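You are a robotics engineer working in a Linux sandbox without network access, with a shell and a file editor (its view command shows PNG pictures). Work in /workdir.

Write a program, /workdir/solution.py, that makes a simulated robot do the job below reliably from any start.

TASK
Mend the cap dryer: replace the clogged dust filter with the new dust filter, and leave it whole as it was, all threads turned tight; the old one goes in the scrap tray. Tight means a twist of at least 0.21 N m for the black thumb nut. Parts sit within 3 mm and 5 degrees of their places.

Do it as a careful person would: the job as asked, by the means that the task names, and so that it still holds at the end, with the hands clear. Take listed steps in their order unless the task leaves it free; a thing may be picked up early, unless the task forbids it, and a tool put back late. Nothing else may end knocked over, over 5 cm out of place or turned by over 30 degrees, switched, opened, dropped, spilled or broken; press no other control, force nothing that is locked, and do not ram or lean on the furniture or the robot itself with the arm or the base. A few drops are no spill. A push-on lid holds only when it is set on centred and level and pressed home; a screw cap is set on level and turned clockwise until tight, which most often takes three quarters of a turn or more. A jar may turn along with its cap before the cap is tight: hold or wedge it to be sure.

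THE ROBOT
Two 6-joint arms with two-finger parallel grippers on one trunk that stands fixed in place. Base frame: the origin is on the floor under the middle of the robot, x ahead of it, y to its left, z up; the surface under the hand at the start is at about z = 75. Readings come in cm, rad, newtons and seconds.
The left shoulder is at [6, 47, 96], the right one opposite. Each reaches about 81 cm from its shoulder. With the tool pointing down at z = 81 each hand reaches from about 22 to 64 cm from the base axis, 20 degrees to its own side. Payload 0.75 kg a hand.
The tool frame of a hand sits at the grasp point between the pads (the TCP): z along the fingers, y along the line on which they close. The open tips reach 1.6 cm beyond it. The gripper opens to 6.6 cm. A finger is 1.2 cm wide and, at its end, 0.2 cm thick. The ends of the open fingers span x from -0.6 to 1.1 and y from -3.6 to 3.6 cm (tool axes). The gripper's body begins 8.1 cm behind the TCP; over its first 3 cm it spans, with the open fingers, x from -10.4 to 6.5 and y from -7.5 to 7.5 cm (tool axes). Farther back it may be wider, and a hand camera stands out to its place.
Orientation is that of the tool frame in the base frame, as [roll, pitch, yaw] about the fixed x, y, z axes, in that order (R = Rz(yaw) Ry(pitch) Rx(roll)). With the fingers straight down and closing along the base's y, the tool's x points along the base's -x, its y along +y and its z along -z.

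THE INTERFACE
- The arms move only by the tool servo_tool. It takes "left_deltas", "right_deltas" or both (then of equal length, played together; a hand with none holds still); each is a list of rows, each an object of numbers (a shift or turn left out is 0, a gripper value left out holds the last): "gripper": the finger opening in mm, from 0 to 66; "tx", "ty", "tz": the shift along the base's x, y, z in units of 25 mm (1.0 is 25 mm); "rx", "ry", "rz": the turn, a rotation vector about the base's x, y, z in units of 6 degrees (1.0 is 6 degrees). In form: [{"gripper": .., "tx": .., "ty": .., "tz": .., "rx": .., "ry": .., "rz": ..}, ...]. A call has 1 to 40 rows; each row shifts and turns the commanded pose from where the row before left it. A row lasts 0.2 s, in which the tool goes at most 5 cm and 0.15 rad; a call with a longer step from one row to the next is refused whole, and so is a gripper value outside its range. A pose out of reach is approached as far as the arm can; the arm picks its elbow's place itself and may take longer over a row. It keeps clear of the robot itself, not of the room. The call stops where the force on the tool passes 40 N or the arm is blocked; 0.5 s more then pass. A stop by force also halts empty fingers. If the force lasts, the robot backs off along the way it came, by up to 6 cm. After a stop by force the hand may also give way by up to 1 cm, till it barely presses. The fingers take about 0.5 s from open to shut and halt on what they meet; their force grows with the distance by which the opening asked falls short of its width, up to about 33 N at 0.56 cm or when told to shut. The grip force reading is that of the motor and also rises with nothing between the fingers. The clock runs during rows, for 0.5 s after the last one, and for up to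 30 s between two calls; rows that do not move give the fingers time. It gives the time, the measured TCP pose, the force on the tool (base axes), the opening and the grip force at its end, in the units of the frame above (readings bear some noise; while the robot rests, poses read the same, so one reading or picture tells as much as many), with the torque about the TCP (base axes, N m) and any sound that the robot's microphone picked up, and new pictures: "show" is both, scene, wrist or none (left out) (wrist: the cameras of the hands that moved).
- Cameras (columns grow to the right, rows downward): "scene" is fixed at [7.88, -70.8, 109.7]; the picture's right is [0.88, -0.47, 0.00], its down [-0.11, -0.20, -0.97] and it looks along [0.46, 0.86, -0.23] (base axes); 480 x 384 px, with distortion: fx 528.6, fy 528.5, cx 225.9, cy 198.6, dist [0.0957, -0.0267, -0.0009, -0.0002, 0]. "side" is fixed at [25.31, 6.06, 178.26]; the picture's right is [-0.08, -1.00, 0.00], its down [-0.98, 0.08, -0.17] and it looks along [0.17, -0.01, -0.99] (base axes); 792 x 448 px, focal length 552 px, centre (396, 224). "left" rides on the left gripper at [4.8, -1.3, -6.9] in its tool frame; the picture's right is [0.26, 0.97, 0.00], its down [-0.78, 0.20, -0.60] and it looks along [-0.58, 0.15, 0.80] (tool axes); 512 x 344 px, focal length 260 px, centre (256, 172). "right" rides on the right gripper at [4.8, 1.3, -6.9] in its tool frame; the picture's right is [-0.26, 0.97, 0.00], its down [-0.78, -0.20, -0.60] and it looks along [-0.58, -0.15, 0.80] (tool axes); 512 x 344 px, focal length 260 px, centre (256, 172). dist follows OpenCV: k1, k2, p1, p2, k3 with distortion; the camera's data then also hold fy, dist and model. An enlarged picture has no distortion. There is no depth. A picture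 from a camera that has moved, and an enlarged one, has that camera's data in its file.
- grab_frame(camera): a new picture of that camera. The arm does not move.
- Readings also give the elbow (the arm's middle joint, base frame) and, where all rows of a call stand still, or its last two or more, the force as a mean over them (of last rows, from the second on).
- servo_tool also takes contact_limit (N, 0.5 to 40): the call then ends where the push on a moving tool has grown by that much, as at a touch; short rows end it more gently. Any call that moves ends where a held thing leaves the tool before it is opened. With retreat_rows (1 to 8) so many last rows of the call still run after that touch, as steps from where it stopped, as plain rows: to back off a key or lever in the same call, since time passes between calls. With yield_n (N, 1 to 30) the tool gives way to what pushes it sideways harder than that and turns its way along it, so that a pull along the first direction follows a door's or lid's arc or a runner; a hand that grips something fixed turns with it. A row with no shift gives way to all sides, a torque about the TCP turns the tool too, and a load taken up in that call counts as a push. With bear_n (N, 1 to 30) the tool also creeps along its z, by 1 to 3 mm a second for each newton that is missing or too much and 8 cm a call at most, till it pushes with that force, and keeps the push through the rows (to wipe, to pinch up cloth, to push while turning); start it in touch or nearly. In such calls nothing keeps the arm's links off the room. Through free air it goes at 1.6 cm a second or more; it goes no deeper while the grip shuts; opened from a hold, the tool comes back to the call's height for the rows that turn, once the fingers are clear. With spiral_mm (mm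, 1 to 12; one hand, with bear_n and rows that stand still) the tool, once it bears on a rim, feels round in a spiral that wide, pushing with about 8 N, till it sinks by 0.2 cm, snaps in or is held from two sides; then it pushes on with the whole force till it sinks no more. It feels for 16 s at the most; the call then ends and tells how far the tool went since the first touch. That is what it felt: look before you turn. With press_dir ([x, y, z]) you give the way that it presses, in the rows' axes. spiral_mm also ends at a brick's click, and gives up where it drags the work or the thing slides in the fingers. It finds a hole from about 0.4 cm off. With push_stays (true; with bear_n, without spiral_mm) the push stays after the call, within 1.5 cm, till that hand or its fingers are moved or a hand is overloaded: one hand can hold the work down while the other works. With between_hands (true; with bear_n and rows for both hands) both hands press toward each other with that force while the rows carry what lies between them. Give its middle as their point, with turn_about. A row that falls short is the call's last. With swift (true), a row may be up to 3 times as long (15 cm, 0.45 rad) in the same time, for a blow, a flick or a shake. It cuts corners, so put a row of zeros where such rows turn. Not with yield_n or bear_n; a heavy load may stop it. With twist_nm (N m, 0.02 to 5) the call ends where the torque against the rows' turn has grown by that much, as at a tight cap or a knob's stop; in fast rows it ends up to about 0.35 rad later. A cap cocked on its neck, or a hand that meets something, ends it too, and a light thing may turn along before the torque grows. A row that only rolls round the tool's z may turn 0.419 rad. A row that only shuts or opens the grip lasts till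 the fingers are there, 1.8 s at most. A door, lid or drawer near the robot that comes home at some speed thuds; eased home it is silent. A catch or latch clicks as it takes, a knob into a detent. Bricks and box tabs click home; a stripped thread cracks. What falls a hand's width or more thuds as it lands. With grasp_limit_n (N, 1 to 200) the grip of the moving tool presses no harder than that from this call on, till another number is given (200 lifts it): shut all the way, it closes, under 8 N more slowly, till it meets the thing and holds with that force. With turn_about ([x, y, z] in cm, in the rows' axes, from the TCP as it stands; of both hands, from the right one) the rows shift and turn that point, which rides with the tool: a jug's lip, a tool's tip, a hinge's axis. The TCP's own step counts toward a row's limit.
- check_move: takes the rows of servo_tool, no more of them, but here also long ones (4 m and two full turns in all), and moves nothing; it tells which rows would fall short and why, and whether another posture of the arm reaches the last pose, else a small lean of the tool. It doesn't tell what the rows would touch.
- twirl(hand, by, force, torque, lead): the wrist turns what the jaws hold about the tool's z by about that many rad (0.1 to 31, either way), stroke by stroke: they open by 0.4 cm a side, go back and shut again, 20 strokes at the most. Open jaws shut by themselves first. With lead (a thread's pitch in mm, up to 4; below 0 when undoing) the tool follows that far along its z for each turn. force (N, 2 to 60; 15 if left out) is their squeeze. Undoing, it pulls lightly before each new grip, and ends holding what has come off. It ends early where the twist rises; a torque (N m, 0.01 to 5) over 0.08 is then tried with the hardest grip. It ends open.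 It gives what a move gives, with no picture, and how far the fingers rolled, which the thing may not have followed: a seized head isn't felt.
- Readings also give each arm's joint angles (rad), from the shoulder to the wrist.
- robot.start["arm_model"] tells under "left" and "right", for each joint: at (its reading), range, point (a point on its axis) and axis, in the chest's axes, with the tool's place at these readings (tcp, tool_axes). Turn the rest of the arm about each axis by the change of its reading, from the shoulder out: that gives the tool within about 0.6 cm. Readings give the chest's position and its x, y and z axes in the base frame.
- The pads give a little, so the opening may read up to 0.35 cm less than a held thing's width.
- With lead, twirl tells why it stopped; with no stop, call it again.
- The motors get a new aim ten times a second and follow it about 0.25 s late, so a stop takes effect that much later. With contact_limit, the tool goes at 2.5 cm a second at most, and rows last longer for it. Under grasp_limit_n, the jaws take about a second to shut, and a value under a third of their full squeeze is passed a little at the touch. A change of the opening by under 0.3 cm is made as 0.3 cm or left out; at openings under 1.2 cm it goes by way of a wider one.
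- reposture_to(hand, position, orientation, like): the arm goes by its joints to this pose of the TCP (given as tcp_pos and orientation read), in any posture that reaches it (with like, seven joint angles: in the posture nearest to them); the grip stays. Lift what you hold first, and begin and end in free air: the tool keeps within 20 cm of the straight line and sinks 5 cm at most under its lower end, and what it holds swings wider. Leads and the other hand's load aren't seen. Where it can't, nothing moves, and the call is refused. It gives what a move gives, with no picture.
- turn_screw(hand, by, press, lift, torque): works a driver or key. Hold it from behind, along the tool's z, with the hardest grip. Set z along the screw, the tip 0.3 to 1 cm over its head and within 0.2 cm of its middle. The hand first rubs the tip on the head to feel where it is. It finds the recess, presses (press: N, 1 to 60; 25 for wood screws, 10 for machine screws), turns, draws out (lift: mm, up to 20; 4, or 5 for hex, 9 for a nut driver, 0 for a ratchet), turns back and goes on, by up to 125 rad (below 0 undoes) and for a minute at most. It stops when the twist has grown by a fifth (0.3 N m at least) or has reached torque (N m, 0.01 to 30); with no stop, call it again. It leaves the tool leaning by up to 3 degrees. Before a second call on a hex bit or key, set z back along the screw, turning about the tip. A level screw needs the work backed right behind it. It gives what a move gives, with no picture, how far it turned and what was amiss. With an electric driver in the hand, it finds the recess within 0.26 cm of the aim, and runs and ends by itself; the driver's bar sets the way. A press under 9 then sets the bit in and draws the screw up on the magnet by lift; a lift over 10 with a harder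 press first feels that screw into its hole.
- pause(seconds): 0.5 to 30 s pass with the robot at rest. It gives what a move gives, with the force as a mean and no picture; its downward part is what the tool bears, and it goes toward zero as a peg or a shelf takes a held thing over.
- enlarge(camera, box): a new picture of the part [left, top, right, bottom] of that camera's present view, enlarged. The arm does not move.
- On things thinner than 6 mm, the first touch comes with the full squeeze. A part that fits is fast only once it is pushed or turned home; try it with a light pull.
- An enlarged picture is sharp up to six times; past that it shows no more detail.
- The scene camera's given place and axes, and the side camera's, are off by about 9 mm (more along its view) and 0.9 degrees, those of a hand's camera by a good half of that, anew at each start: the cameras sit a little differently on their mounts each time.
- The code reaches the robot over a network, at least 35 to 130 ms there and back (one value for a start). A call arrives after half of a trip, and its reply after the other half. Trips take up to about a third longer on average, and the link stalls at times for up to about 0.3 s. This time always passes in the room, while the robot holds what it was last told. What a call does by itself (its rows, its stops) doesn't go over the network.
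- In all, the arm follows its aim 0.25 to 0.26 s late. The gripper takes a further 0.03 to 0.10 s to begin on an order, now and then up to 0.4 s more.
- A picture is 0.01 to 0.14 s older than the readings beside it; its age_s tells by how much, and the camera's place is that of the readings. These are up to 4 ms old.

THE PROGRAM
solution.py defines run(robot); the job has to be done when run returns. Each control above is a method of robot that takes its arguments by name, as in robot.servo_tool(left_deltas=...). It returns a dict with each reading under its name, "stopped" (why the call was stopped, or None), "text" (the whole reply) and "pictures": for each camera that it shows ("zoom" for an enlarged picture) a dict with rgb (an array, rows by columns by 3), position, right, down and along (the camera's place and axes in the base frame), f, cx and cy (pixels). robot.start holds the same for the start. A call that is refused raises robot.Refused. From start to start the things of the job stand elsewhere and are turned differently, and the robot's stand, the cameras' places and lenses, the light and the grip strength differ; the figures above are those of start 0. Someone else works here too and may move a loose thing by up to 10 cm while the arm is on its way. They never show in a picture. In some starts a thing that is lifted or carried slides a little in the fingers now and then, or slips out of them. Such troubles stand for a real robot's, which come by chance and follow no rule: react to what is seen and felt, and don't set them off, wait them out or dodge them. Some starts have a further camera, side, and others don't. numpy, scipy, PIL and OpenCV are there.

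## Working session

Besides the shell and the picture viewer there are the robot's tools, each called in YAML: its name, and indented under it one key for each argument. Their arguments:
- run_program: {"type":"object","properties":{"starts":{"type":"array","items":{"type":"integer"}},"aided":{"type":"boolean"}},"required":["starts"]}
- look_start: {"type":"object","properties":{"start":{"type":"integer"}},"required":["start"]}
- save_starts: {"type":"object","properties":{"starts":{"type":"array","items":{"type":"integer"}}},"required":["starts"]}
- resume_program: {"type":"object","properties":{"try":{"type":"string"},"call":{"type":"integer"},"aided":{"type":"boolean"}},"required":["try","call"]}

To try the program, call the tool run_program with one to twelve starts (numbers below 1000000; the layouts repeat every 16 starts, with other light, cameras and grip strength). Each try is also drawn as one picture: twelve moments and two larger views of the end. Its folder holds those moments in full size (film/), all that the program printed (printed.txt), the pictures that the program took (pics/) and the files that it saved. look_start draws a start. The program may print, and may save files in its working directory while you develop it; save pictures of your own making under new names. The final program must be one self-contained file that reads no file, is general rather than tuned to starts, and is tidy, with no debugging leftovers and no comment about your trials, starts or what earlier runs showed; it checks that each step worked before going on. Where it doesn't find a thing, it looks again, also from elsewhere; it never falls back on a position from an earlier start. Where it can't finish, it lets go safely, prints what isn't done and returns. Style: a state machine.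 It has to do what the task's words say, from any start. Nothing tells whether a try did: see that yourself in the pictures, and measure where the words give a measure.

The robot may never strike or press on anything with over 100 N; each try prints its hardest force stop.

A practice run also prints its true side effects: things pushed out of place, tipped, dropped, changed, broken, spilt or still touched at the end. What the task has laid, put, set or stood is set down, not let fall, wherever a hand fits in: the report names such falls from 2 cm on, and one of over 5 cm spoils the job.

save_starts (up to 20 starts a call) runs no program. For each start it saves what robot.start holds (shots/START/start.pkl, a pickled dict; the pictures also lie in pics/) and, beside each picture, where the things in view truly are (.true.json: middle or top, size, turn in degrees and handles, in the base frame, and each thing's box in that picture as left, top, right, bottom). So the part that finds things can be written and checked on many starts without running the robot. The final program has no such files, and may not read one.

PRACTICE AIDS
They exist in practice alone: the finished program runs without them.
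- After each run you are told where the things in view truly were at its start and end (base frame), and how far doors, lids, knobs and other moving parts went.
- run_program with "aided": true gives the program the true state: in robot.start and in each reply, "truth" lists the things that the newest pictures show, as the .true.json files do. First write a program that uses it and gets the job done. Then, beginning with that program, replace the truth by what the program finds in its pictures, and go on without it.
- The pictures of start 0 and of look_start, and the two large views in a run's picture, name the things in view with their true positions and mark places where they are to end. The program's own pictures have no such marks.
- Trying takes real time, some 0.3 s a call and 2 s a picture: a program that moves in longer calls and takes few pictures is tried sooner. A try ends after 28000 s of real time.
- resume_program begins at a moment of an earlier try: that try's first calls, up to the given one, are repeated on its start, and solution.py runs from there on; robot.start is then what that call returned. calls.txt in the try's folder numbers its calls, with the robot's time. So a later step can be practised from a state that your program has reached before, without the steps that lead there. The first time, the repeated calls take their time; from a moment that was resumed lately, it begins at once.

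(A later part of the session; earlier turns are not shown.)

```bash
cd /workdir && cat src/j_job.py | head -480
```

```text
# ---------------------------------------------------------------- the job

TIGHT = 0.21        # N m, as the task asks
TIGHT_AIM = 0.32
PATIENCE = 20       # how many troubles are put up with
LOOKOUTS = ((40, 16), (45, -8), (34, 26), (48, -18), (48, 12), (32, 0))


class State(enum.Enum):
    """Each state is run by the method of Job with its name, which gives the next state."""

    (SURVEY, CHOOSE, UNSCREW, DRAW_OFF, PLAN, MAKE_ROOM, APPROACH, GRASP, LIFT, CARRY, SET_DOWN, SEAT, RELEASE, SCREW,
     TIGHTEN, RECOVER, SEARCH, GIVE_UP, FINISH, END) = range(20)


def teal_spots(view):
    """Pixels in the middle of the view's teal patches, the largest first."""
    mask = ((view.tones[..., 1] < -2.0) & (view.tones[..., 2] < -0.8)).astype(np.uint8)
    _, _, stats, middles = cv2.connectedComponentsWithStats(mask)
    areas = stats[1:, cv2.CC_STAT_AREA]
    return [middles[1 + k] + 0.5 for k in np.argsort(-areas)[:4] if areas[k] > 60]


def redness(view, tones):
    return np.where((tones[:, 1] > 2.0) & (tones[:, 2] > 0.9), 1.0, -1.0)


def levelled(T, z=BOARD_TOP):
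    return upright(T[0, 3], T[1, 3], z, yaw_of(T))


class Job:
    def __init__(self, robot):
        self.robot, self.arms = robot, [Arm(robot, "left"), Arm(robot, "right")]
        self.belief = Belief(self.arms)
        self.bench = bench = Bench(self.belief)
        self.planner = Planner(bench, self.arms)
        outer = [bench.cage, *bench.nuts, bench.hood, bench.guard, bench.charcoal]
        self.steps = ([(part, Site.BOARD) for part in outer] + [(bench.clogged, Site.TRAY)]
                      + [(part, Site.DRYER) for part in [bench.fresh] + outer[::-1]])
        self.state, self.troubles, self.last_trouble, self.stops = State.SURVEY, 0, "", 0
        self.arm = self.arms[1]
        self.hold = self.site = self.taker = self.target = self.stroke = self.anchor = self.droop = None

    def run(self):
        while self.state is not State.END:
            try:
                self.state = getattr(self, self.state.name.lower())()
            except (Trouble, self.robot.Refused) as trouble:
                self.note(trouble)
                self.state = State.RECOVER
            if self.troubles >= PATIENCE and self.state in (State.RECOVER, State.PLAN):
                self.state = State.GIVE_UP

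    def note(self, trouble):
        self.troubles, self.last_trouble = self.troubles + 1, str(trouble)

    @property
    def part(self):
        return self.steps[0][0]

    # ------------------------------------------------------------ moving about

    def travel(self, goal, opening=None):
        arm, holding = self.arm, self.steps and self.part.site is Site.HAND
        load = (self.part, self.hold) if holding else ()
        for T in self.planner.route(arm, goal, max(arm.opening, opening or 0), *load):
            arm.go(T, 2.0 if holding else 3.0, opening)

    def rest(self):
        self.travel(shift(28, 42 * self.arm.side, BOARD_TOP + 34) @ pointing_down(math.pi, 0.1))

    def use(self, arm):
        if self.arm is not arm:
            self.rest()
        self.arm = arm

    def look_from_above(self, point, height, used):
        used.append(self.planner.viewpoint(self.arm, np.array([point[0], point[1], BOARD_TOP]), height, used))
        self.travel(used[-1], WIDE_OPEN)
        if not self.arm.calibrated:
            self.arm.calibrate()
        return self.arm.look()

    # ------------------------------------------------------------ seeing

    def sight_dryer(self, view, radius=0.0, turns=(0.0,), but=None):
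        solids, others = self.bench.dryer_model(but)
        if self.part.site is Site.HAND:
            others.append(Placed(self.part.solids, self.arm.T @ self.hold))
        return self.belief.sight(self.arm, view, solids, others, radius, turns)

    def find_dryer(self, view):
        """Find the dryer for the first time, by the teal knob of its cage."""
        bench, fits = self.bench, []
        solids = [BASE] + [Placed(part.solids, part.seat) for part in (bench.cage, bench.hood, *bench.nuts)]
        knob = bench.cage.seat[2, 3] + bench.cage.top - 0.5
        for pixel in teal_spots(view):
            guess = shift(*view.on_level(pixel, BOARD_TOP + knob)[:2], BOARD_TOP)
            spread = self.belief.spread_at(self.arm, guess[:3, 3]) + spread_of(0.6, 0.6, 0.2, 0.01, 0.01, 0.05)
            for start in scan(view, [BASE], guess, 3.5, HALF_ROUND, keep=3):
                start = nudged(start, np.r_[0, 0, 0, np.cross(UP, twist_between(start, guess)[:3]) / knob])
                near = locate(view, solids, start, 0.2 * spread)[0]
                fits.append(fit_edges(view, solids, near.T, guess @ spin("z", yaw_of(near.T)), spread))
        best = max(fits, key=lambda fit: fit.merit, default=None)
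        if best and best.holds(0.5, 120):
            self.belief.dryer = levelled(best.T)
            if not self.belief.take_in(self.arm, view, solids, (), best.T):
                self.belief.dryer = None

    def find_loose(self, view, part, guess, radius):
        """The fit of a part that stands within radius of guess, or None."""
        bench = self.bench
        spread = spread_of(0.5, 0.5, 0.35, 0.03, 0.03, 0.1)
        for fit in locate(view, part.solids, guess, spread, bench.screens(part), radius, part.turns):
            room = min(thing.distance(fit.T[:3, 3] + 0.3 * UP) for thing in bench.obstacles(part, tray=False))
            fits_in = room > 0.8 * part.hull[0].radius or guess[2, 3] > BOARD_TOP + 4
            if fit.holds(0.5 if radius < 5 else 0.62, 20) and fits_in:
                return fit
        return None

    def find_on_seat(self, view, part, rises=(0.0,)):
        """Whether the view shows the part on or over its seat. If it doesn't sit right there, it counts as astray."""
        seat, spread = self.bench.dryer @ part.seat, spread_of(0.3, 0.3, 0.3, 0.04, 0.04, 0.05)
        fit = max((locate(view, part.solids, shift(z=rise) @ seat, spread, self.bench.screens(part), 0.8)[0]
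                   for rise in rises), key=lambda fit: fit.merit)
        off = twist_between(seat, fit.T)
        if not fit.holds(0.5, 15) or off[2] < -0.7:
            return False
        right = norm(off[:2]) < part.leeway and abs(off[2]) < 0.35 and norm(off[3:5]) < 0.08
        part.site, part.pose = Site.DRYER if right or part.threaded else Site.ASTRAY, fit.T
        return True

    def find_tray(self, views, guess, radius):
        others = [Placed(part.hull, self.bench.pose_of(part)) for part in self.bench.standing()]
        if self.part.site is Site.HAND:
            others.append(Placed(self.part.hull, self.arm.T @ self.hold))
        tray, cover = find_patch(views, redness, TRAY[0].half[:2], levelled(guess, BOARD_TOP + 2), radius,
                                 wrap(HALF_ROUND[:9], math.pi / 2), others)
        if cover > 0.4:
            self.bench.tray = levelled(tray)
        return cover > 0.4

    def find_board(self, views):
        """The board is the patch that has the colour round the dryer's foot."""
        things = [Placed([BASE], self.bench.dryer), Placed(Cage.hull, self.bench.pose_of(self.bench.cage))]
        ring = apply(self.bench.dryer, np.c_[13 * np.cos(around(90)), 9 * np.sin(around(90)), np.zeros(90)])
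        colours = {view: np.median(view.sample(view.project(ring[view.shows(ring, things)])[0][None])[0], axis=0)
                   for view in views if view.shows(ring, things).sum() > 10}

        def likeness(view, tones):
            return np.where(np.linalg.norm((tones - colours[view])[:, 1:], axis=1) < 0.6, 1.0, -1.0)

        board, cover = find_patch(colours, likeness, BOARD_HALF, shift(42, 5, BOARD_TOP), 18.0,
                                  span(-0.12, 0.12, 0.02), things)
        return board if cover > 0.5 else None

    def tray_has_moved(self, view, distance):
        before = self.bench.tray
        if not self.find_tray([view], before, 12.0):
            self.arm.go(self.planner.above(self.arm, self.arm.T, 14.0, self.arm.opening), 1.5)
            if not self.find_tray([self.arm.look()], before, 16.0):
                raise Trouble("the tray isn't where it was")
            return True
        return norm((self.bench.tray - before)[:2, 3]) > distance

    def observe(self, radius, view=None):
        """Look at the part where it lies. Gives how far it is from where it was thought to be."""
        part, before, view = self.part, self.bench.pose_of(self.part), view or self.arm.look()
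        if part.site is Site.DRYER:
            found = self.sight_dryer(view, radius)
        else:
            found = self.find_loose(view, part, levelled(before) if part.site is Site.BOARD else before, radius)
            part.pose = found.T if found else before
        if not found:
            raise Trouble("the %s isn't where it was" % part.name)
        moved = twist_between(before, self.bench.pose_of(part))
        return norm(moved[:3]) + 8 * abs(moved[5])

    def inspect_hold(self):
        """Look at how the part sits in the fingers, and give the view."""
        arm, part, view = self.arm, self.part, self.arm.look()
        if abs(arm.opening - part.width) > 0.45:
            raise Trouble("the %s isn't in the fingers" % part.name)
        held, across = arm.T @ self.hold, arm.T[:3, 1]
        swing = np.r_[np.cross(across, held[:3, 3] - apply(arm.T, PADS)), across]
        spread = spread_of(0.25, 0.25, 0.25, 0.02, 0.02, 0.06) + np.outer(swing, swing) * 0.12 ** 2
        best = locate(view, part.solids, held, spread, radius=0.8)[0]
        for angle in (0.15, -0.15, 0.3, -0.3, 0.5, -0.5):
            if best.share < 0.6:
                swung = arm.T @ shift(*PADS) @ spin("y", angle) @ shift(*-PADS) @ self.hold
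                best = max(best, locate(view, part.solids, swung, spread, radius=0.8)[0], key=lambda fit: fit.merit)
        if not best.holds(0.4, 15):
            raise Trouble("the %s can't be made out in the fingers" % part.name)
        self.hold = inv(arm.T) @ best.T
        return view

    # ------------------------------------------------------------ states: taking stock

    def survey(self):
        bench, views, used = self.bench, {arm: [] for arm in self.arms}, {arm: [] for arm in self.arms}
        for arm in self.arms:
            arm.go(self.planner.raised(arm, arm.T, BOARD_TOP + 30)[1], 2.0)
        for k, point in enumerate(LOOKOUTS):
            self.use(self.arms[k % 2])
            for _ in range(2):
                aim = point if bench.dryer is None or views[self.arm] else bench.dryer[:2, 3]
                view = self.look_from_above(aim, 38.0, used[self.arm])
                if bench.dryer is None:
                    self.find_dryer(view)
                if bench.dryer is not None and self.sight_dryer(view, 3.0):
                    views[self.arm].append(view)
            if all(views[arm] and arm.calibrated for arm in self.arms) and self.take_stock(sum(views.values(), [])):
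                return State.CHOOSE
        self.last_trouble = "the dryer, the new filter or the tray can't be found"
        return State.GIVE_UP

    def take_stock(self, views):
        bench, board = self.bench, self.find_board(views)
        if board is None or not self.find_tray(views, board, 34.0):
            return False
        fits = [self.find_loose(view, bench.fresh, board, 32.0) for view in views]
        fits = [fit for fit in fits if fit and fit.holds(0.5, 40)]
        if fits:
            bench.fresh.pose = max(fits, key=lambda fit: fit.merit).T
            bench.board, bench.fresh.site = board, Site.BOARD
        return bool(fits)

    def choose(self):
        part, site = self.steps[0]
        on_stud = isinstance(part, Nut) and part.site is Site.DRYER
        if part.site is site and (not on_stud or part.tight):
            self.steps = self.steps[1:]
            return State.CHOOSE if self.steps else State.FINISH
        if on_stud:
            return State.SCREW if site is Site.DRYER else State.UNSCREW
        return State.PLAN

    # ------------------------------------------------------------ states: moving a part

    def plan(self):
        cage = self.bench.cage
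        cost, arm, self.hold, self.site, self.taker = self.planner.transfer(*self.steps[0], self.arm)
        if cost >= (CROWDED if cage.site is Site.BOARD and not cage.shifted and self.part is not cage else np.inf):
            return State.MAKE_ROOM
        self.use(arm)
        return State.APPROACH

    def make_room(self):
        """Have the bulkiest of the waiting parts put further aside."""
        waiting = [part for part in self.bench.standing(self.part) if part.site is Site.BOARD and not part.shifted]
        if not waiting:
            raise Trouble("no arm can move the %s" % self.part.name)
        part = max(waiting, key=lambda part: part.bulk)
        part.site, part.shifted = Site.ASTRAY, True
        self.steps.insert(0, (part, Site.BOARD))
        return State.PLAN

    def grasp_pose(self, rise=0.0):
        return shift(z=rise) @ self.bench.pose_of(self.part) @ inv(self.hold)

    def approach(self):
        part, arm = self.part, self.arm
        over = part.top - part.grip + 1.5
        self.travel(self.planner.above(arm, self.grasp_pose(), over + 3.0, part.gape), part.gape)
        if self.observe(3.5) > 2.0:
            return State.PLAN
        arm.go(self.planner.above(arm, self.grasp_pose(), over, part.gape), 1.0)
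        return State.GRASP if self.observe(2.0) < 1.0 else State.PLAN

    def grasp(self):
        part, arm, bench = self.part, self.arm, self.bench
        arm.align(self.grasp_pose(part.top - part.grip + 1.0), 0.25, 2)
        arm.descend(self.grasp_pose(0.2))
        if self.observe(1.0) > 0.6:
            raise Trouble("the %s has moved" % part.name)
        arm.align(self.grasp_pose(), 0.1, 3)
        before = arm.T
        arm.grip(0.0)
        if abs(arm.opening - part.width) > 0.35:
            raise Trouble("the fingers missed the %s" % part.name)
        self.hold = inv(before) @ bench.pose_of(part)
        return State.LIFT

    def lift(self):
        part, arm, bench = self.part, self.arm, self.bench
        start, site, part.pose = arm.T, part.site, bench.pose_of(part)
        part.site = Site.HAND
        if not arm.pull(shift(z=0.8) @ start, 4):
            arm.feel_slack()
            arm.go(start, 0.5)
            part.site = site
            raise Trouble("the %s doesn't come off" % part.name)
        arm.go(shift(z=bench.lift_from(part, part.pose, site)) @ start, 0.5)
        if site is Site.DRYER:
            self.belief.loosen(0.15, 0.02)
        self.inspect_hold()
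        return State.CARRY

    def carry(self):
        part, arm, planner = self.part, self.arm, self.planner
        cost, self.target = planner.placing(arm, part, self.hold, self.site, *planner.places(part, self.site, self.taker))
        if not np.isfinite(cost):
            if self.site is Site.BOARD:
                raise Trouble("there is no place for the %s" % part.name)
            self.site = Site.BOARD
            return State.CARRY
        if self.site is Site.DRYER:
            self.travel(planner.peek(arm, part, self.hold, self.target))
            self.target = inv(self.bench.dryer) @ self.target
            return State.SEAT
        self.travel(shift(z=self.bench.lift_from(part, self.target, self.site)) @ self.target @ inv(self.hold))
        return State.SET_DOWN

    def set_down(self):
        part, arm = self.part, self.arm
        view = self.inspect_hold()
        if self.site is Site.TRAY and self.tray_has_moved(view, 1.0):
            return State.CARRY
        arm.descend(shift(z=0.7) @ self.target @ inv(self.hold))
        if self.site is Site.TRAY and self.tray_has_moved(self.inspect_hold(), 1.7):
            raise Trouble("the tray has moved")
        arm.press_down(3.0)
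        if (arm.T @ self.hold)[2, 3] > self.target[2, 3] + 0.7:
            raise Trouble("something is under the %s" % part.name)
        return State.RELEASE

    def seat(self):
        part, arm, bench = self.part, self.arm, self.bench

        def at(height):
            return bench.dryer @ shift(z=height - part.seat[2, 3]) @ self.target @ inv(self.hold)

        def seated():
            return (inv(bench.dryer) @ arm.T @ self.hold)[2, 3] < part.seat[2, 3] + 0.3

        def guide():
            return apply(self.hold, part.guide * UP)

        if not self.sight_dryer(self.inspect_hold(), 2.5):
            raise Trouble("the dryer can't be made out")
        arm.go(at(part.clear), 1.0)
        arm.align(at(part.clear), 0.15, 2)
        arm.descend(at(part.entry + 0.7))
        self.sight_dryer(self.inspect_hold())
        arm.align(at(part.entry + 0.4), 0.2, 2)
        arm.steer(at(part.entry), guide(), 0.06)
        if not isinstance(part, Nut):
            arm.press_down(3.0)
        if not seated():
            arm.press_down(4.0, spiral_mm=4)
        if not seated():
            arm.press_down(3.0)
        self.belief.loosen(0.1, 0.01)
        if not seated():
            raise Trouble("the %s doesn't find its seat" % part.name)
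        for _ in range(3 if part is bench.cage else 0):   # its pin has play in the hood
            self.sight_dryer(self.inspect_hold())
            if norm(apply(inv(bench.dryer) @ arm.T, guide())[:2]) < 0.08:
                break
            arm.steer(at(part.entry), guide(), 0.05, 3)
        return State.RELEASE

    def let_go(self):
        arm, part = self.arm, self.part
        arm.grip(part.gape)
        arm.go(shift(z=part.top - part.grip + 1.0) @ arm.T, 0.5)

    def release(self):
        part, arm = self.part, self.arm
        part.site, part.pose = self.site, arm.T @ self.hold
        self.let_go()
        arm.go(self.planner.above(arm, arm.T, 2.0, part.gape), 1.5)
        view = arm.look()
        if part.site is not Site.DRYER:
            self.observe(1.5, view)
            if part.site is Site.TRAY:
                self.find_tray([view], self.bench.tray, 12.0)
                part.site = self.bench.site_at(part.pose)
        elif not (self.sight_dryer(view, 1.5, but=part) and self.find_on_seat(view, part)):
            raise Trouble("the %s doesn't show on its seat" % part.name)
        elif part.site is Site.ASTRAY:
            part.leeway += 0.05
            self.note("the %s doesn't sit right" % part.name)
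        return State.CHOOSE

    # ------------------------------------------------------------ states: the nuts

    def stroke_pose(self, roll=0.0, rise=0.0):
        """The tool round the nut, rolled from mid-stroke and raised by so much."""
        return shift(z=rise) @ self.bench.pose_of(self.part) @ self.stroke @ spin("z", roll)

    def straddle(self):
        """Bring the open fingers round the nut."""
        arm, self.stroke = self.planner.strokes(self.part, self.arm)
        self.use(arm)
        self.travel(self.planner.above(arm, self.stroke_pose(), 4.0, NUT_GAPE), NUT_GAPE)
        self.observe(3.0)
        arm.go(self.planner.above(arm, self.stroke_pose(), 1.8, NUT_GAPE), 1.0)
        self.observe(1.0)
        arm.align(self.stroke_pose(rise=1.3), 0.2, 2)
        arm.descend(self.stroke_pose(rise=0.2))
        self.part.wound, self.stops, self.anchor, self.droop = False, 0, None, 0.2

    def see_nut(self):
        """Look where the strokes have left the dryer, and how high the nut stands on its stud."""
        nut, bench, view = self.part, self.bench, self.arm.look()
        self.belief.loosen(0.2, 0.02)
        seen = self.sight_dryer(view, 1.2, but=nut)
        spread = spread_of(0.12, 0.12, 0.15, 0.01, 0.01, 0.01)
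        fit = locate(view, nut.solids, bench.pose_of(nut), spread, bench.screens(nut))[0]
        if not (seen and fit.holds(0.4, 15)):
            raise Trouble("the %s doesn't show on its stud" % nut.name)
        nut.seen_at((inv(bench.dryer) @ fit.T)[2, 3])

    def centre_on_nut(self, roll, play=0.0):
        """Stand round the nut, and give that pose. Within play the hand keeps to its first place.

        The strokes draw the nut onto the hand's axis, so a hand that always followed would walk off with the dryer.
        """
        for _ in range(2):
            self.see_nut()
            tool = self.stroke_pose(roll)
            self.anchor = self.stroke_pose() if self.anchor is None else self.anchor
            back = (self.anchor - self.stroke_pose())[:2, 3]
            tool = shift(*back * min(1.0, play / max(norm(back), 0.01))) @ tool
            miss = self.arm.miss(tool)
            if not play or norm(miss[:3]) > 0.3 or norm(miss[3:]) > 0.05:
                self.arm.align(tool, 0.1, 3)
            if norm(miss[3:]) < 0.2:
                break
        return tool

    def wind(self, sweep, count=4, force=LIGHT_GRIP, play=0.4, keep_hold=False):
        """Give the nut some strokes, clockwise if sweep is positive. Gives whether they all ran."""
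        nut, tool = self.part, self.centre_on_nut(-sweep / 2, play)
        stopped = self.arm.strokes(shift(z=self.droop) @ tool, count, sweep, NUT_GAPE, force, keep_hold)
        nut.wound, self.stops = True, self.stops + 1 if stopped else 0
        if self.stops > 2:
            raise Trouble(stopped)
        if stopped:
            self.arm.grip(NUT_GAPE)
        if sweep < 0 or not stopped:   # in doubt the nut counts as looser
            nut.turns_out -= count * sweep / SWEEP / 8
        if not (stopped or keep_hold):
            self.droop = np.clip(self.droop + 0.5 * self.arm.miss(tool)[2], -0.2, 0.6)
        return not stopped

    def leave_nut(self):
        self.see_nut()
        self.arm.align(self.stroke_pose(), 0.2, 1)
        self.arm.go(self.stroke_pose(rise=1.5), 0.5)

    def unscrew(self):
        nut = self.part
        self.straddle()
        if nut.rise < 0.1 or nut.tight:
            self.wind(-SWEEP / 2, 3, FIRM_GRIP, 0.0)
        nut.tight, start = False, nut.turns_out
        while nut.turns_out < Nut.thread_turns - (0.9 if nut.rise > 0.35 else -2.0):
            if nut.turns_out > start + 3 and nut.rise < 0.12:
                nut.turns_out, nut.tight = 0.0, True
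                raise Trouble("the %s doesn't turn" % nut.name)
            self.wind(-SWEEP)
        return State.DRAW_OFF

    def draw_off(self):
        """One more stroke, and a try to lift the nut: once it is loose, a new grip could knock it off its stud."""
        nut, arm, bench = self.part, self.arm, self.bench
        if nut.turns_out > Nut.thread_turns + 5:
            nut.turns_out = Nut.thread_turns - 1.0
            raise Trouble("the %s doesn't come off" % nut.name)
        if not self.wind(-SWEEP, 1, play=0.3, keep_hold=True):
            return State.DRAW_OFF
        if abs(arm.opening - nut.width) > 0.45:
            raise Trouble("the fingers missed the %s" % nut.name)
        arm.grip(0.0, 2 * LIGHT_GRIP)
        start, self.hold = arm.T, inv(arm.T) @ bench.pose_of(nut)
        self.belief.loosen(0.2, 0.02)
        for rise in (1.2, 2.3):
```

```bash
cd /workdir && sed -n '481,640p' src/j_job.py; cat src/f_arm.py
```

```text
            arm.pull(shift(z=rise) @ start, 2)
            if self.dryer_hangs():
                arm.feel_slack()
                arm.go(start, 0.5)
                arm.play([STILL] + [arm.roll(SWEEP / 2)] * 2, NUT_GAPE)
                return State.DRAW_OFF
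        nut.comes_off()
        nut.site, nut.pose, self.site, self.taker = Site.HAND, bench.pose_of(nut), Site.BOARD, arm
        arm.grip(0.0)
        arm.go(shift(z=bench.lift_from(nut, nut.pose, Site.DRYER)) @ start, 0.5)
        self.inspect_hold()
        return State.CARRY

    def dryer_hangs(self):
        """Whether the lifted nut has taken its end of the dryer along."""
        nut, dryer, view = self.part, self.bench.dryer, self.arm.look()
        solids, others = self.bench.dryer_model(but=nut)
        others = [other for other in others if other.solids is not nut.solids]
        others.append(Placed(nut.solids, self.arm.T @ self.hold))
        far, rise = -math.copysign(BASE.half[0], nut.seat[0, 3]), (others[-1].T - dryer @ nut.seat)[2, 3]
        spread = self.belief.prediction(self.arm)[1] + spread_of(0.3, 0.3, 0.1, 0.01, 0.01, 0.03)
        tilts = spin("y", np.array([0.0, 0.5, 0.9]) * rise / (far - nut.seat[0, 3]))
        fit = max((locate(view, solids, T, spread, others)[0] for T in dryer @ shift(far) @ tilts @ shift(-far)),
                  key=lambda fit: fit.merit)
        if not fit.holds(0.4):
            return self.arm.force[2] < -7.0
        return ((fit.T - dryer) @ nut.seat)[2, 3] > 0.45 * rise

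    def screw(self):
        nut = self.part
        self.straddle()
        if not nut.threaded:
            nut.threaded = True
            self.wind(SWEEP, 1, play=0.0)
        while nut.turns_out > (0.0 if nut.rise < 0.25 else -2.5):
            if nut.rise > Nut.pitch * nut.turns_out + 0.35:
                return self.start_nut_anew()
            if not self.wind(SWEEP, play=0.0 if nut.turns_out > Nut.thread_turns - 0.5 else 0.4) and nut.turns_out < 1:
                break
        return State.TIGHTEN

    def start_nut_anew(self):
        nut = self.part
        self.note("the %s doesn't run down its stud" % nut.name)
        nut.turns_out, nut.tight = min(nut.rise / Nut.pitch, Nut.thread_turns) - 1.0, True
        self.steps.insert(0, (nut, Site.BOARD))
        self.leave_nut()
        return State.CHOOSE

    def wrench(self):
        """Grip the nut hard and turn it in small steps till it is tight. Gives the highest twist."""
        arm = self.arm
        self.centre_on_nut(-SWEEP / 2)
        arm.play([arm.roll(0.06)] * 2)
        friction, twists = max(arm.twist, 0.03), [0.0]
        arm.grip(0.0)
        while len(twists) < 14 and twists[-1] < TIGHT_AIM and arm.opening > Nut.width - 0.15:
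            if arm.play([arm.roll(0.05)]):
                break
            twists.append(arm.twist - friction)
        arm.grip(NUT_GAPE)
        return max(twists)

    def tighten(self):
        nut, best, before = self.part, 0.0, self.bench.dryer
        for _ in range(8):
            twist = self.wrench()
            best = max(best, twist)
            if twist >= TIGHT_AIM - 0.03 or abs(twist_between(before, self.bench.dryer)[5]) > 0.12:
                break
            if twist < 0.08:
                self.wind(SWEEP)
        self.see_nut()
        if nut.rise > 0.3:
            return self.start_nut_anew()
        self.leave_nut()
        if best < TIGHT + 0.03:
            raise Trouble("the %s isn't tight yet" % nut.name)
        nut.tight = True
        return State.CHOOSE

    # ------------------------------------------------------------ states: when something has gone wrong

    def recover(self):
        part, arm, bench = self.part, self.arm, self.bench
        if bench.board is None:
            return State.SURVEY
        if part.site is Site.HAND:
            part.pose = arm.T @ self.hold
            if abs(arm.opening - part.width) < 0.45:
                over_dryer = norm((part.pose - bench.dryer @ part.seat)[:2, 3]) < 1.5
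                rise = bench.lift_from(part, part.pose, Site.DRYER) if over_dryer else 1.5
                arm.go(shift(z=min(rise, max(1.0, BOARD_TOP + part.clear - part.pose[2, 3]))) @ arm.T, 0.5)
                if self.troubles % 3 == 0:
                    self.site = Site.BOARD
                self.inspect_hold()
                return State.CARRY
            part.site = Site.ASTRAY
        arm.grip(max(arm.opening, part.gape))
        arm.move(self.planner.above(arm, arm.T, part.top - part.grip + 2.0, part.gape), 0.5)
        return State.SEARCH

    def search(self):
        part, bench, used = self.part, self.bench, []
        last = bench.pose_of(part)
        for height, radius in ((24.0, 11.0), (30.0, 14.0), (36.0, 22.0), (38.0, 30.0)):
            view = self.look_from_above(last[:2, 3], max(height, last[2, 3] - BOARD_TOP + part.top + 14), used)
            seen = self.sight_dryer(view, 11.0, wrap(HALF_ROUND, math.pi), but=part)
            if seen and part.site in (Site.DRYER, Site.ASTRAY) and self.find_on_seat(view, part, (0.0, 1.5)):
                return State.CHOOSE
            for level in () if part.threaded else (BOARD_TOP, BOARD_TOP + BASE_TOP):
                fit = self.find_loose(view, part, levelled(last, level), radius)
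                if fit:
                    self.find_tray([view], bench.tray, 12.0)
                    part.site, part.pose = bench.site_at(fit.T), fit.T
                    return State.CHOOSE
        self.last_trouble = "the %s can't be found" % part.name
        return State.GIVE_UP

    def give_up(self):
        left = ["%s to the %s" % (part.name, site.name.lower()) for part, site in self.steps]
        print("Stopped, because %s. Not done: %s." % (self.last_trouble, "; ".join(left)))
        try:
            if self.part.site is Site.HAND:
                self.site, self.taker = Site.BOARD, self.arm
                self.carry()
                self.arm.descend(shift(z=0.8) @ self.target @ inv(self.hold))
        except (Trouble, self.robot.Refused):
            pass
        try:
            if self.part.site is Site.HAND:
                for _ in range(3):
                    self.arm.press_down(2.0)
                self.part.site, self.part.pose = Site.ASTRAY, self.arm.T @ self.hold
            self.let_go()
            self.rest()
        except (Trouble, self.robot.Refused):
            pass
        return State.END

    def finish(self):
        print("The new dust filter is in, the dryer is whole with both nuts tight, and the old filter is in the tray.")
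        try:
            self.rest()
        except (Trouble, self.robot.Refused):
            pass
        return State.END


def run(robot):
    Job(robot).run()
# ---------------------------------------------------------------- one arm

# how far each joint's command has to lead it before it moves, backwards and forwards
FRICTION_BAND = np.array([[-0.002, -0.017, -0.004, -0.002, -0.003, -0.002], [0.002, 0.009, 0.004, 0.002, 0.003, 0.002]])
ARM_STIFFNESS = np.array([15000.0, 15000.0, 20000.0])   # of the first three joints, in N cm a rad
WIDE_OPEN = 6.6
LIGHT_GRIP, FIRM_GRIP = 8.0, 40.0


def lead_for(change, ramp):
    """The lead that moves each joint by that change; a change under ramp gets only its share."""
    return np.minimum(np.abs(change) / ramp, 1) * np.where(change < 0, *FRICTION_BAND)


def row_of(twist, opening):
    steps = np.r_[twist[:3] / 2.5, np.degrees(twist[3:]) / 6]
    row = dict(zip(("tx", "ty", "tz", "rx", "ry", "rz"), map(float, steps)))
    if opening is not None:
        row["gripper"] = float(np.clip(10 * opening, 0, 66))
    return row


class Arm:
    """Moves the tool to true poses: the readings are corrected by the estimated joint offsets."""

    def __init__(self, robot, name):
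        self.robot, self.name, self.side = robot, name, 1 if name == "left" else -1
        self.chain = Chain(robot.start["arm_model"][name], np.array(robot.start["chest position"], float))
        self.lens, self.mount, self.calibrated = robot.start["pictures"][name], nominal_mount(self.side), False
        self.body = body_points(self.side)
        self.offsets, self.slack, self.travel = np.zeros((3, 6))
        self.q = np.array(robot.start[name + "_joint angles"], float)[MOVING]
        self.take_readings(robot.start)

    def take_readings(self, reply):
        def read(name):
            return np.array(reply[self.name + "_" + name], float)

        self.reading = pose(read("tcp_pos"), Rotation.from_euler("xyz", read("orientation")).as_matrix())
        q = read("joint angles")[MOVING]
        self.jacobian = self.chain.jacobian(q)
        q += np.clip(self.joint_step(twist_between(self.chain.forward(q), self.reading)), -0.005, 0.005)
        self.travel = self.travel + np.abs(q - self.q)
        self.q, self.opening = q, float(read("gripper_width"))
        self.force, self.twist = read("contact_force"), -float(read("moment") @ self.reading[:3, 2])

    def joint_step(self, twist):
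        return np.linalg.lstsq(self.jacobian, twist, rcond=1e-4)[0]

    def jacobian_at(self, point):
        """How a point of the tool frame moves with the joints."""
        J = self.jacobian.copy()
        J[:3] -= skew(self.reading[:3, :3] @ point) @ J[3:]
        return J

    @property
    def posture(self):
        return self.q + self.offsets

    @property
    def T(self):
        return self.chain.forward(self.posture)

    def miss(self, T):
        return twist_between(self.T, T)

    def play(self, twists, opening=None, **options):
        """Run rows, keeping track of how far each joint's command lies beyond it. Gives why they stopped."""
        openings = opening if isinstance(opening, list) else [opening] * len(twists)
        for k in range(0, len(twists), 40):
            part, before, command = twists[k:k + 40], self.q, self.reading
            rows = [row_of(twist, gap) for twist, gap in zip(part, openings[k:])]
            reply = self.robot.servo_tool(**{self.name + "_deltas": rows}, **options)
            self.take_readings(reply)
            if reply["stopped"]:
                self.slack = np.zeros(6)
                return reply["stopped"]
            for twist in part:
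                command = nudged(command, twist)
            moved = self.q - before
            slack = self.slack + self.joint_step(twist_between(self.reading, command))
            self.slack = np.where(np.abs(moved) > 0.03, lead_for(moved, 0.03), np.clip(slack, *FRICTION_BAND))
        return None

    def move(self, T, step=3.0, opening=None):
        """One move to the true pose T in rows of at most step, allowing for the joints' friction."""
        goal = self.chain.solve(T)
        if norm(twist_between(self.chain.forward(goal), T)[:3]) > 0.1:
            raise Trouble("a pose is out of the %s arm's reach" % self.name)
        change = goal - self.posture
        poses = self.chain.path(self.posture, goal, step)
        first = twist_between(poses[0], self.chain.forward(self.q + self.slack))
        last = twist_between(poses[-1], self.chain.forward(self.q + change + lead_for(change, 0.003)))
        poses = [nudged(P, first + (last - first) * k / (len(poses) - 1)) for k, P in enumerate(poses)]
        return self.play([twist_between(P, Q) for P, Q in zip(poses, poses[1:])], opening)

    def go(self, T, step=3.0, opening=None):
        stopped = self.move(T, step, opening)
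        if stopped:
            raise Trouble(stopped)

    def descend(self, T):
        """Go down slowly in short legs. The soft joints keep a push low, and a leg that falls short tells of it."""
        start, way = self.T, self.miss(T)
        legs = max(1, math.ceil(norm(way[:3]) / 2.6))
        for k in range(1, legs + 1):
            leg = nudged(start, way * k / legs)
            self.go(leg, 0.5)
            if self.miss(leg)[2] < -1.2:
                raise Trouble("something is under the %s hand" % self.name)

    def align(self, T, within, tries=6):
        for _ in range(tries):
            miss = self.miss(T)
            if norm(miss[:2]) < within and abs(miss[2]) < 0.12 and norm(miss[3:]) < 0.015:
                break
            self.go(T, 0.5)

    def steer(self, T, point, within, tries=5):
        """Bring a point of the tool frame over its place at T, by the turret and the wrist: they stick least."""
        light, weights = [0, 3, 4, 5], np.array([1.0, 1.0, 0.0, 3.0, 3.0, 8.0])
        for _ in range(tries):
            miss = twist_between(self.T @ shift(*point), T @ shift(*point))
            if norm(miss[:2]) < within and abs(miss[5]) < 0.012:
                break
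            J, change = self.jacobian_at(point), np.zeros(6)
            change[light] = np.linalg.lstsq(weights[:, None] * J[:, light], 0.85 * weights * miss, rcond=None)[0]
            self.go(self.chain.forward(self.posture + change), 0.5)

    def pull(self, T, tries):
        """Rise to T, a little harder with each try. Gives whether the tool came along."""
        for _ in range(tries):
            self.go(T, 0.5)
            if self.miss(T)[2] < 0.45:
                return True
        return False

    def press_down(self, force, **options):
        """Sink until the tool bears on something."""
        for _ in range(1 if options else 12):
            height = self.T[2, 3]
            self.play([STILL] * 8, bear_n=force, press_dir=[0, 0, -1], **options)
            self.slack = np.zeros(6)
            if height - self.T[2, 3] < 0.12:
                break

    def grip(self, opening, force=FIRM_GRIP):
        return self.play([STILL], opening, grasp_limit_n=force)

    def roll(self, angle, T=None):
        return np.r_[0, 0, 0, angle * (self.reading if T is None else T)[:3, 2]]

    def feel_slack(self):
        """Under a load the commands lead by more than friction; the motors' torques tell by how much."""
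        self.slack[:3] = -self.force @ self.jacobian_at(-self.chain.hand * UP)[:3, :3] / ARM_STIFFNESS

    def strokes(self, T, count, sweep, gape, force, keep_hold=False):
        """With the joints aimed at T and no further: shut, roll by sweep, open and roll back, count times."""
        aim, k = self.chain.solve(T) - self.offsets, math.ceil(abs(sweep) / 0.4)
        out, back = ([STILL] + [self.roll(a / k, self.chain.forward(aim))] * k + [STILL] for a in (sweep, -sweep))
        self.feel_slack()
        rows = [self.jacobian @ (aim - self.q - self.slack), STILL] + (out + back) * count
        openings = [gape] * 2 + ([0.0] * len(out) + [gape] * len(back)) * count
        return self.play(rows[:-len(back)] if keep_hold else rows, openings, grasp_limit_n=force)

    def picture(self):
        self.play([STILL])
        return self.robot.grab_frame(camera=self.name)["pictures"][self.name]

    def camera_at(self, T, opening):
        return Camera(self.lens, T @ self.mount, [finger_screen(T, opening)])

    def look(self):
        view = View(self.picture(), None)
        self.place_view(view)
        return view

    def place_view(self, view):
        view.T, view.screens = self.T @ self.mount, [finger_screen(self.T, self.opening)]

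    def calibrate(self):
        """Find how the camera sits, from the fingers at two openings."""
        shots = []
        for opening in (3.0, WIDE_OPEN):
            self.grip(opening)
            shots.append((self.picture(), self.opening))
        fit = fit_mount(shots, nominal_mount(self.side))
        self.mount, self.calibrated = fit.T, fit.holds(0.6)
```

```bash
cd /workdir && cat src/g_belief.py src/h_parts.py
```

```text
# ---------------------------------------------------------------- what is believed of the dryer's place and the arms' offsets

DRIFT = np.array([0.003, 0.004, 0.006, 0.007, 0.007, 0.012])   # of the joint offsets, over a long move


class Belief:
    """A Kalman filter over both arms' joint offsets and the dryer's x, y, z and yaw."""

    def __init__(self, arms):
        self.arms, self.dryer = arms, None
        self.P = spread_of(*[0.02, 0.025, 0.04, 0.04, 0.04, 0.04] * 2, 3.0, 3.0, 0.2, 0.2)
        for arm in arms:   # the offsets turn the hand by degrees, but move its tips by millimetres only
            tool = shift(38, 10 * arm.side, 95) @ pointing_down(math.pi, 0.0)
            block, J = self.block(arm), arm.chain.jacobian(arm.chain.solve(tool))[:3]
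            self.P[block, block] = inv(inv(self.P[block, block]) + J.T @ J / 0.4 ** 2)

    def block(self, arm):
        k = 6 * self.arms.index(arm)
        return slice(k, k + 6)

    def loosen(self, distance, turn):
        self.P[12:, 12:] += spread_of(distance, distance, 0, turn)

    def slopes(self, arm, point):
        """How a thing at point seems to shift and turn as the arm's offsets change."""
        block = self.block(arm)
        self.P[block, block] += spread_of(*DRIFT * min(norm(arm.travel), 1.0))
        arm.travel = np.zeros(6)
        carry = np.eye(6)
        carry[:3, 3:] = -skew(point - arm.T[:3, 3])
        H = np.zeros((6, 16))
        H[:, block] = -carry @ arm.jacobian
        return H

    def spread_at(self, arm, point):
        """How far off a thing at point may seem to this arm."""
        H = self.slopes(arm, point)
        return H @ self.P @ H.T

    def prediction(self, arm):
        H = self.slopes(arm, self.dryer[:3, 3])
        H[[0, 1, 2, 5], [12, 13, 14, 15]] = 1
        return H, H @ self.P @ H.T + spread_of(0.02, 0.02, 0.02, 0.001, 0.001, 0.001)

    def sight(self, arm, view, solids, others=(), radius=0.0, turns=(0.0,)):
        """Look for the dryer up to radius from where it is expected, and take in what the view shows."""
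        S = self.prediction(arm)[1]
        fit = locate(view, solids, self.dryer, S, others)[0]
        if radius:
            loose = S + spread_of(0.5, 0.5, 0.05, 0.005, 0.005, 0.04)
            other = locate(view, solids, self.dryer, loose, others, radius, turns)[0]
            if other.holds(0.45, 40) and other.merit > 1.15 * fit.merit + 3:
                fit, jump = other, twist_between(self.dryer, other.T)
                if jump @ np.linalg.solve(S, jump) > 16:
                    self.loosen(norm(jump[:2]), jump[5])
        return self.take_in(arm, view, solids, others, fit.T)

    def take_in(self, arm, view, solids, others, start):
        """Fit the dryer from start and update the belief. Gives whether the view agreed."""
        H, S = self.prediction(arm)
        fit = fit_edges(view, solids, start, self.dryer, S, others, (3, 2))
        if not fit.holds(0.42, 18):
            return False
        change = self.P @ H.T @ np.linalg.solve(S, twist_between(self.dryer, fit.T))
        gain = fit.information @ inv(S @ fit.information + np.eye(6))
        self.P -= self.P @ H.T @ gain @ H @ self.P
        self.P = (self.P + self.P.T) / 2
        for each in self.arms:
            each.offsets = each.offsets + change[self.block(each)]
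        self.dryer = nudged(self.dryer, np.r_[change[12:15], 0, 0, change[15]])
        arm.place_view(view)
        return True
# ---------------------------------------------------------------- the dryer's parts, and what stands round them

HEADINGS = around(24)
HALF_ROUND = around(36)[:18]   # the base and the hood look the same turned half round

PLATFORM = (17.3, 83.7)   # x and z of the front edge of the robot's own stand
BOARD_TOP = 75.8
BOARD_HALF = np.array([17.5, 32.0])
TRAY = [Box(6.25, 6.25, 0.0, 2.5)]
TRAY_FLOOR = 0.4

STUD_X = 8.2
BASE_TOP = 5.5
BASE = Box(10.5, 5.75, 0.25, BASE_TOP, 0.7)
POST = Cylinder(0.37, 5.5, 11.5, drawn="")
STUDS = {x: Cylinder(0.3, 5.5, 7.0, x, "st") for x in (-STUD_X, STUD_X)}


class Site(enum.Enum):
    DRYER, BOARD, TRAY, HAND, ASTRAY = range(5)


class Part:
    """A part that is gripped across an upright round handle, width wide, at the height grip above its foot.

    Coming down to its seat, its foot is free of the dryer down to clear and meets a pin or a hole at entry.
    On the board it takes up about the radius bulk.
    yaw_cost is that of seating it turned to another of the HEADINGS than it came with.
    """

    round, yaw_cost = True, 0.5
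    turns = (0.0,)   # at which to look for it when it may have been moved
    leeway = 0.3     # how far beside its seat it may seem to sit
    guide = 0.0      # the height above its foot of the hole or pin that finds the seat
    threaded = False
    shifted = False  # whether it has had to make room

    def __init__(self, name, seat_x, seat_z):
        self.name, self.seat = name, shift(seat_x, 0.0, seat_z)
        self.site, self.pose = Site.DRYER, None

    @property
    def gape(self):
        return self.width + 1.6


class Disc(Part):
    width, entry, clear, bulk = 2.08, 11.5, 13.0, 4.5

    def __init__(self, name, seat_z, thickness, inner):
        super().__init__(name, 0.0, seat_z)
        self.grip, self.top = thickness + 0.85, thickness + 1.3
        self.hull = [Cylinder(3.585, 0.0, thickness), Cylinder(1.1, thickness, self.top, drawn="ts")]
        self.solids = self.hull + [Ring(inner, thickness), Ring(0.44, self.top)]


class Hood(Part):
    round, yaw_cost, turns = False, math.inf, wrap(HALF_ROUND, math.pi)
    width, grip, top, entry, clear, bulk = 3.45, 11.2, 13.5, 7.2, 13.0, 7.0
    hull = [Cylinder(4.17, 0.0, 7.0), Cylinder(1.8, 7.0, 12.7, drawn="sb"), Cylinder(1.55, 12.7, 13.5, drawn="t"),
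            Box(9.68, 1.5, 0.0, 0.5, top_only=True)]
    solids = hull + [Ring(1.38, 13.5), Ring(0.37, 0.5, STUD_X), Ring(0.37, 0.5, -STUD_X)]


class Cage(Part):
    yaw_cost, turns, leeway = np.tile((1.5, math.inf), 12), np.radians([0, -7.5, 7.5, 15]), 0.17
    width, grip, top, entry, clear, bulk, guide = 2.01, 6.8, 7.8, 15.2, 20.3, 8.5, 4.5
    hull = [Cylinder(7.7, 0.0, 2.5), Cylinder(6.3, 2.5, 4.6), Cylinder(4.2, 4.6, 5.95), Cylinder(1.04, 5.95, 7.75)]
    solids = [Ring(7.68, 0.6), Ring(7.23, 0.6), Cylinder(2.18, 5.5, 5.97, drawn="t"), hull[-1],
              Ribs(12, zip((7.4, 7.22, 6.67, 5.8, 4.64, 3.25, 1.69), (0.55, 1.74, 2.87, 3.88, 4.73, 5.38, 5.78)), 0.26)]


class Nut(Part):
    yaw_cost = 0.0
    width, grip, top, entry, clear, bulk = 2.5, 1.0, 1.4, 7.2, 9.5, 2.5
    hull = [Cylinder(1.37, 0.35, 1.4)]
    solids = hull + [Ring(0.33, 1.4)]
    tight_z, pitch, thread_turns = 6.0, 0.1, 6.2

    def __init__(self, name, seat_x):
        super().__init__(name, seat_x, self.tight_z)
        self.threaded = self.tight = True
        self.turns_out, self.height_error, self.wound = 0.0, 0.0, False

    @property
    def rise(self):
        """How far it stands above its tight place."""
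        return self.seat[2, 3] - self.tight_z

    def seen_at(self, z):
        """Take in a measured height. Till the nut is wound, that only tells the error of the view."""
        if not self.wound:
            self.height_error = z - self.seat[2, 3]
        self.seat = shift(self.seat[0, 3], 0.0, self.tight_z + np.clip(z - self.height_error - self.tight_z, 0.0, 0.7))

    def comes_off(self):
        self.threaded, self.turns_out = False, self.thread_turns
        self.seat = shift(self.seat[0, 3], 0.0, self.tight_z + self.pitch * self.thread_turns)


class Bench:
    """Where everything is."""

    def __init__(self, belief):
        self.belief, self.board, self.tray = belief, None, None
        self.cage, self.hood = Cage("dome cage", 0.0, 13.4), Hood("air hood", 0.0, 5.5)
        self.nuts = [Nut("first thumb nut", -STUD_X), Nut("second thumb nut", STUD_X)]
        self.guard, self.charcoal = Disc("filter guard", 10.0, 0.4, 3.25), Disc("charcoal filter", 8.0, 0.7, 3.36)
        self.clogged, self.fresh = Disc("clogged dust filter", 5.5, 1.2, 3.36), Disc("new dust filter", 5.5, 1.2, 3.36)
        self.fresh.site = None
        self.parts = [self.cage, *self.nuts, self.hood, self.guard, self.charcoal, self.clogged, self.fresh]

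    @property
    def dryer(self):
        return self.belief.dryer

    def pose_of(self, part):
        return self.dryer @ part.seat if part.site is Site.DRYER else part.pose

    def site_at(self, T):
        """Where a loose part at the pose T is."""
        if T[2, 3] > BOARD_TOP + 4:
            return Site.ASTRAY
        return Site.TRAY if np.abs(apply(inv(self.tray), T[:3, 3])[:2]).max() < 3.2 else Site.BOARD

    def lift_from(self, part, T, site):
        """How far the part has to rise from the pose T to be free."""
        if site is Site.DRYER or (site is Site.ASTRAY and T[2, 3] > BOARD_TOP + 4):
            return max(2.5, self.dryer[2, 3] + part.clear - T[2, 3])
        return 5.0 if site is Site.TRAY else 2.5

    def standing(self, but=None):
        return [part for part in self.parts if part.site not in (None, Site.HAND) and part is not but]

    def screens(self, but=None):
        """What may hide a thing from a camera."""
        return [Placed([BASE], self.dryer)] + [Placed(p.solids, self.pose_of(p)) for p in self.standing(but)]

    def dryer_model(self, but=None):
        """The solids by which the dryer is known in a picture, and the things that only hide it."""
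        outer = [p for p in (self.cage, self.hood, *self.nuts) if p.site is Site.DRYER and p is not but]
        studs = [STUDS[nut.seat[0, 3]] for nut in self.nuts if nut.site is not Site.DRYER]
        return ([BASE, *studs] + [Placed(p.solids, p.seat) for p in outer],
                [Placed(p.solids, self.pose_of(p)) for p in self.standing() if p not in outer])

    def obstacles(self, but=None, tray=True):
        things = [Placed([BASE, POST, *STUDS.values()], self.dryer)]
        things += [Placed(part.hull, self.pose_of(part)) for part in self.standing(but)]
        return things + ([Placed(TRAY, self.tray)] if tray else [])

    def surroundings(self, points):
        """The distance from each point to the robot's platform, and to where boxes or a leaflet may stand."""
        x, y, z = np.moveaxis(apply(inv(self.board), points), -1, 0)
        return np.minimum.reduce([corner_distance(points[..., 0] - PLATFORM[0], points[..., 2] - PLATFORM[1]),
                                  corner_distance(BOARD_HALF[1] + 2.0 - np.abs(y), z - 10.6),
                                  corner_distance(BOARD_HALF[0] + 3.5 + 0.25 * z - x, z - 26.0)])

    def room_at(self, points, but=None, tray=True):
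        """The distance from each point to the nearest thing."""
        if self.board is None:
            return points[..., 2] - (BOARD_TOP + 23.0)
        return np.minimum.reduce([points[..., 2] - BOARD_TOP, self.surroundings(points)]
                                 + [thing.distance(points) for thing in self.obstacles(but, tray)])

    def margin_at(self, points):
        """How far each point lies within the board's edge."""
        return (BOARD_HALF - np.abs(apply(inv(self.board), points)[..., :2])).min(axis=-1)
```

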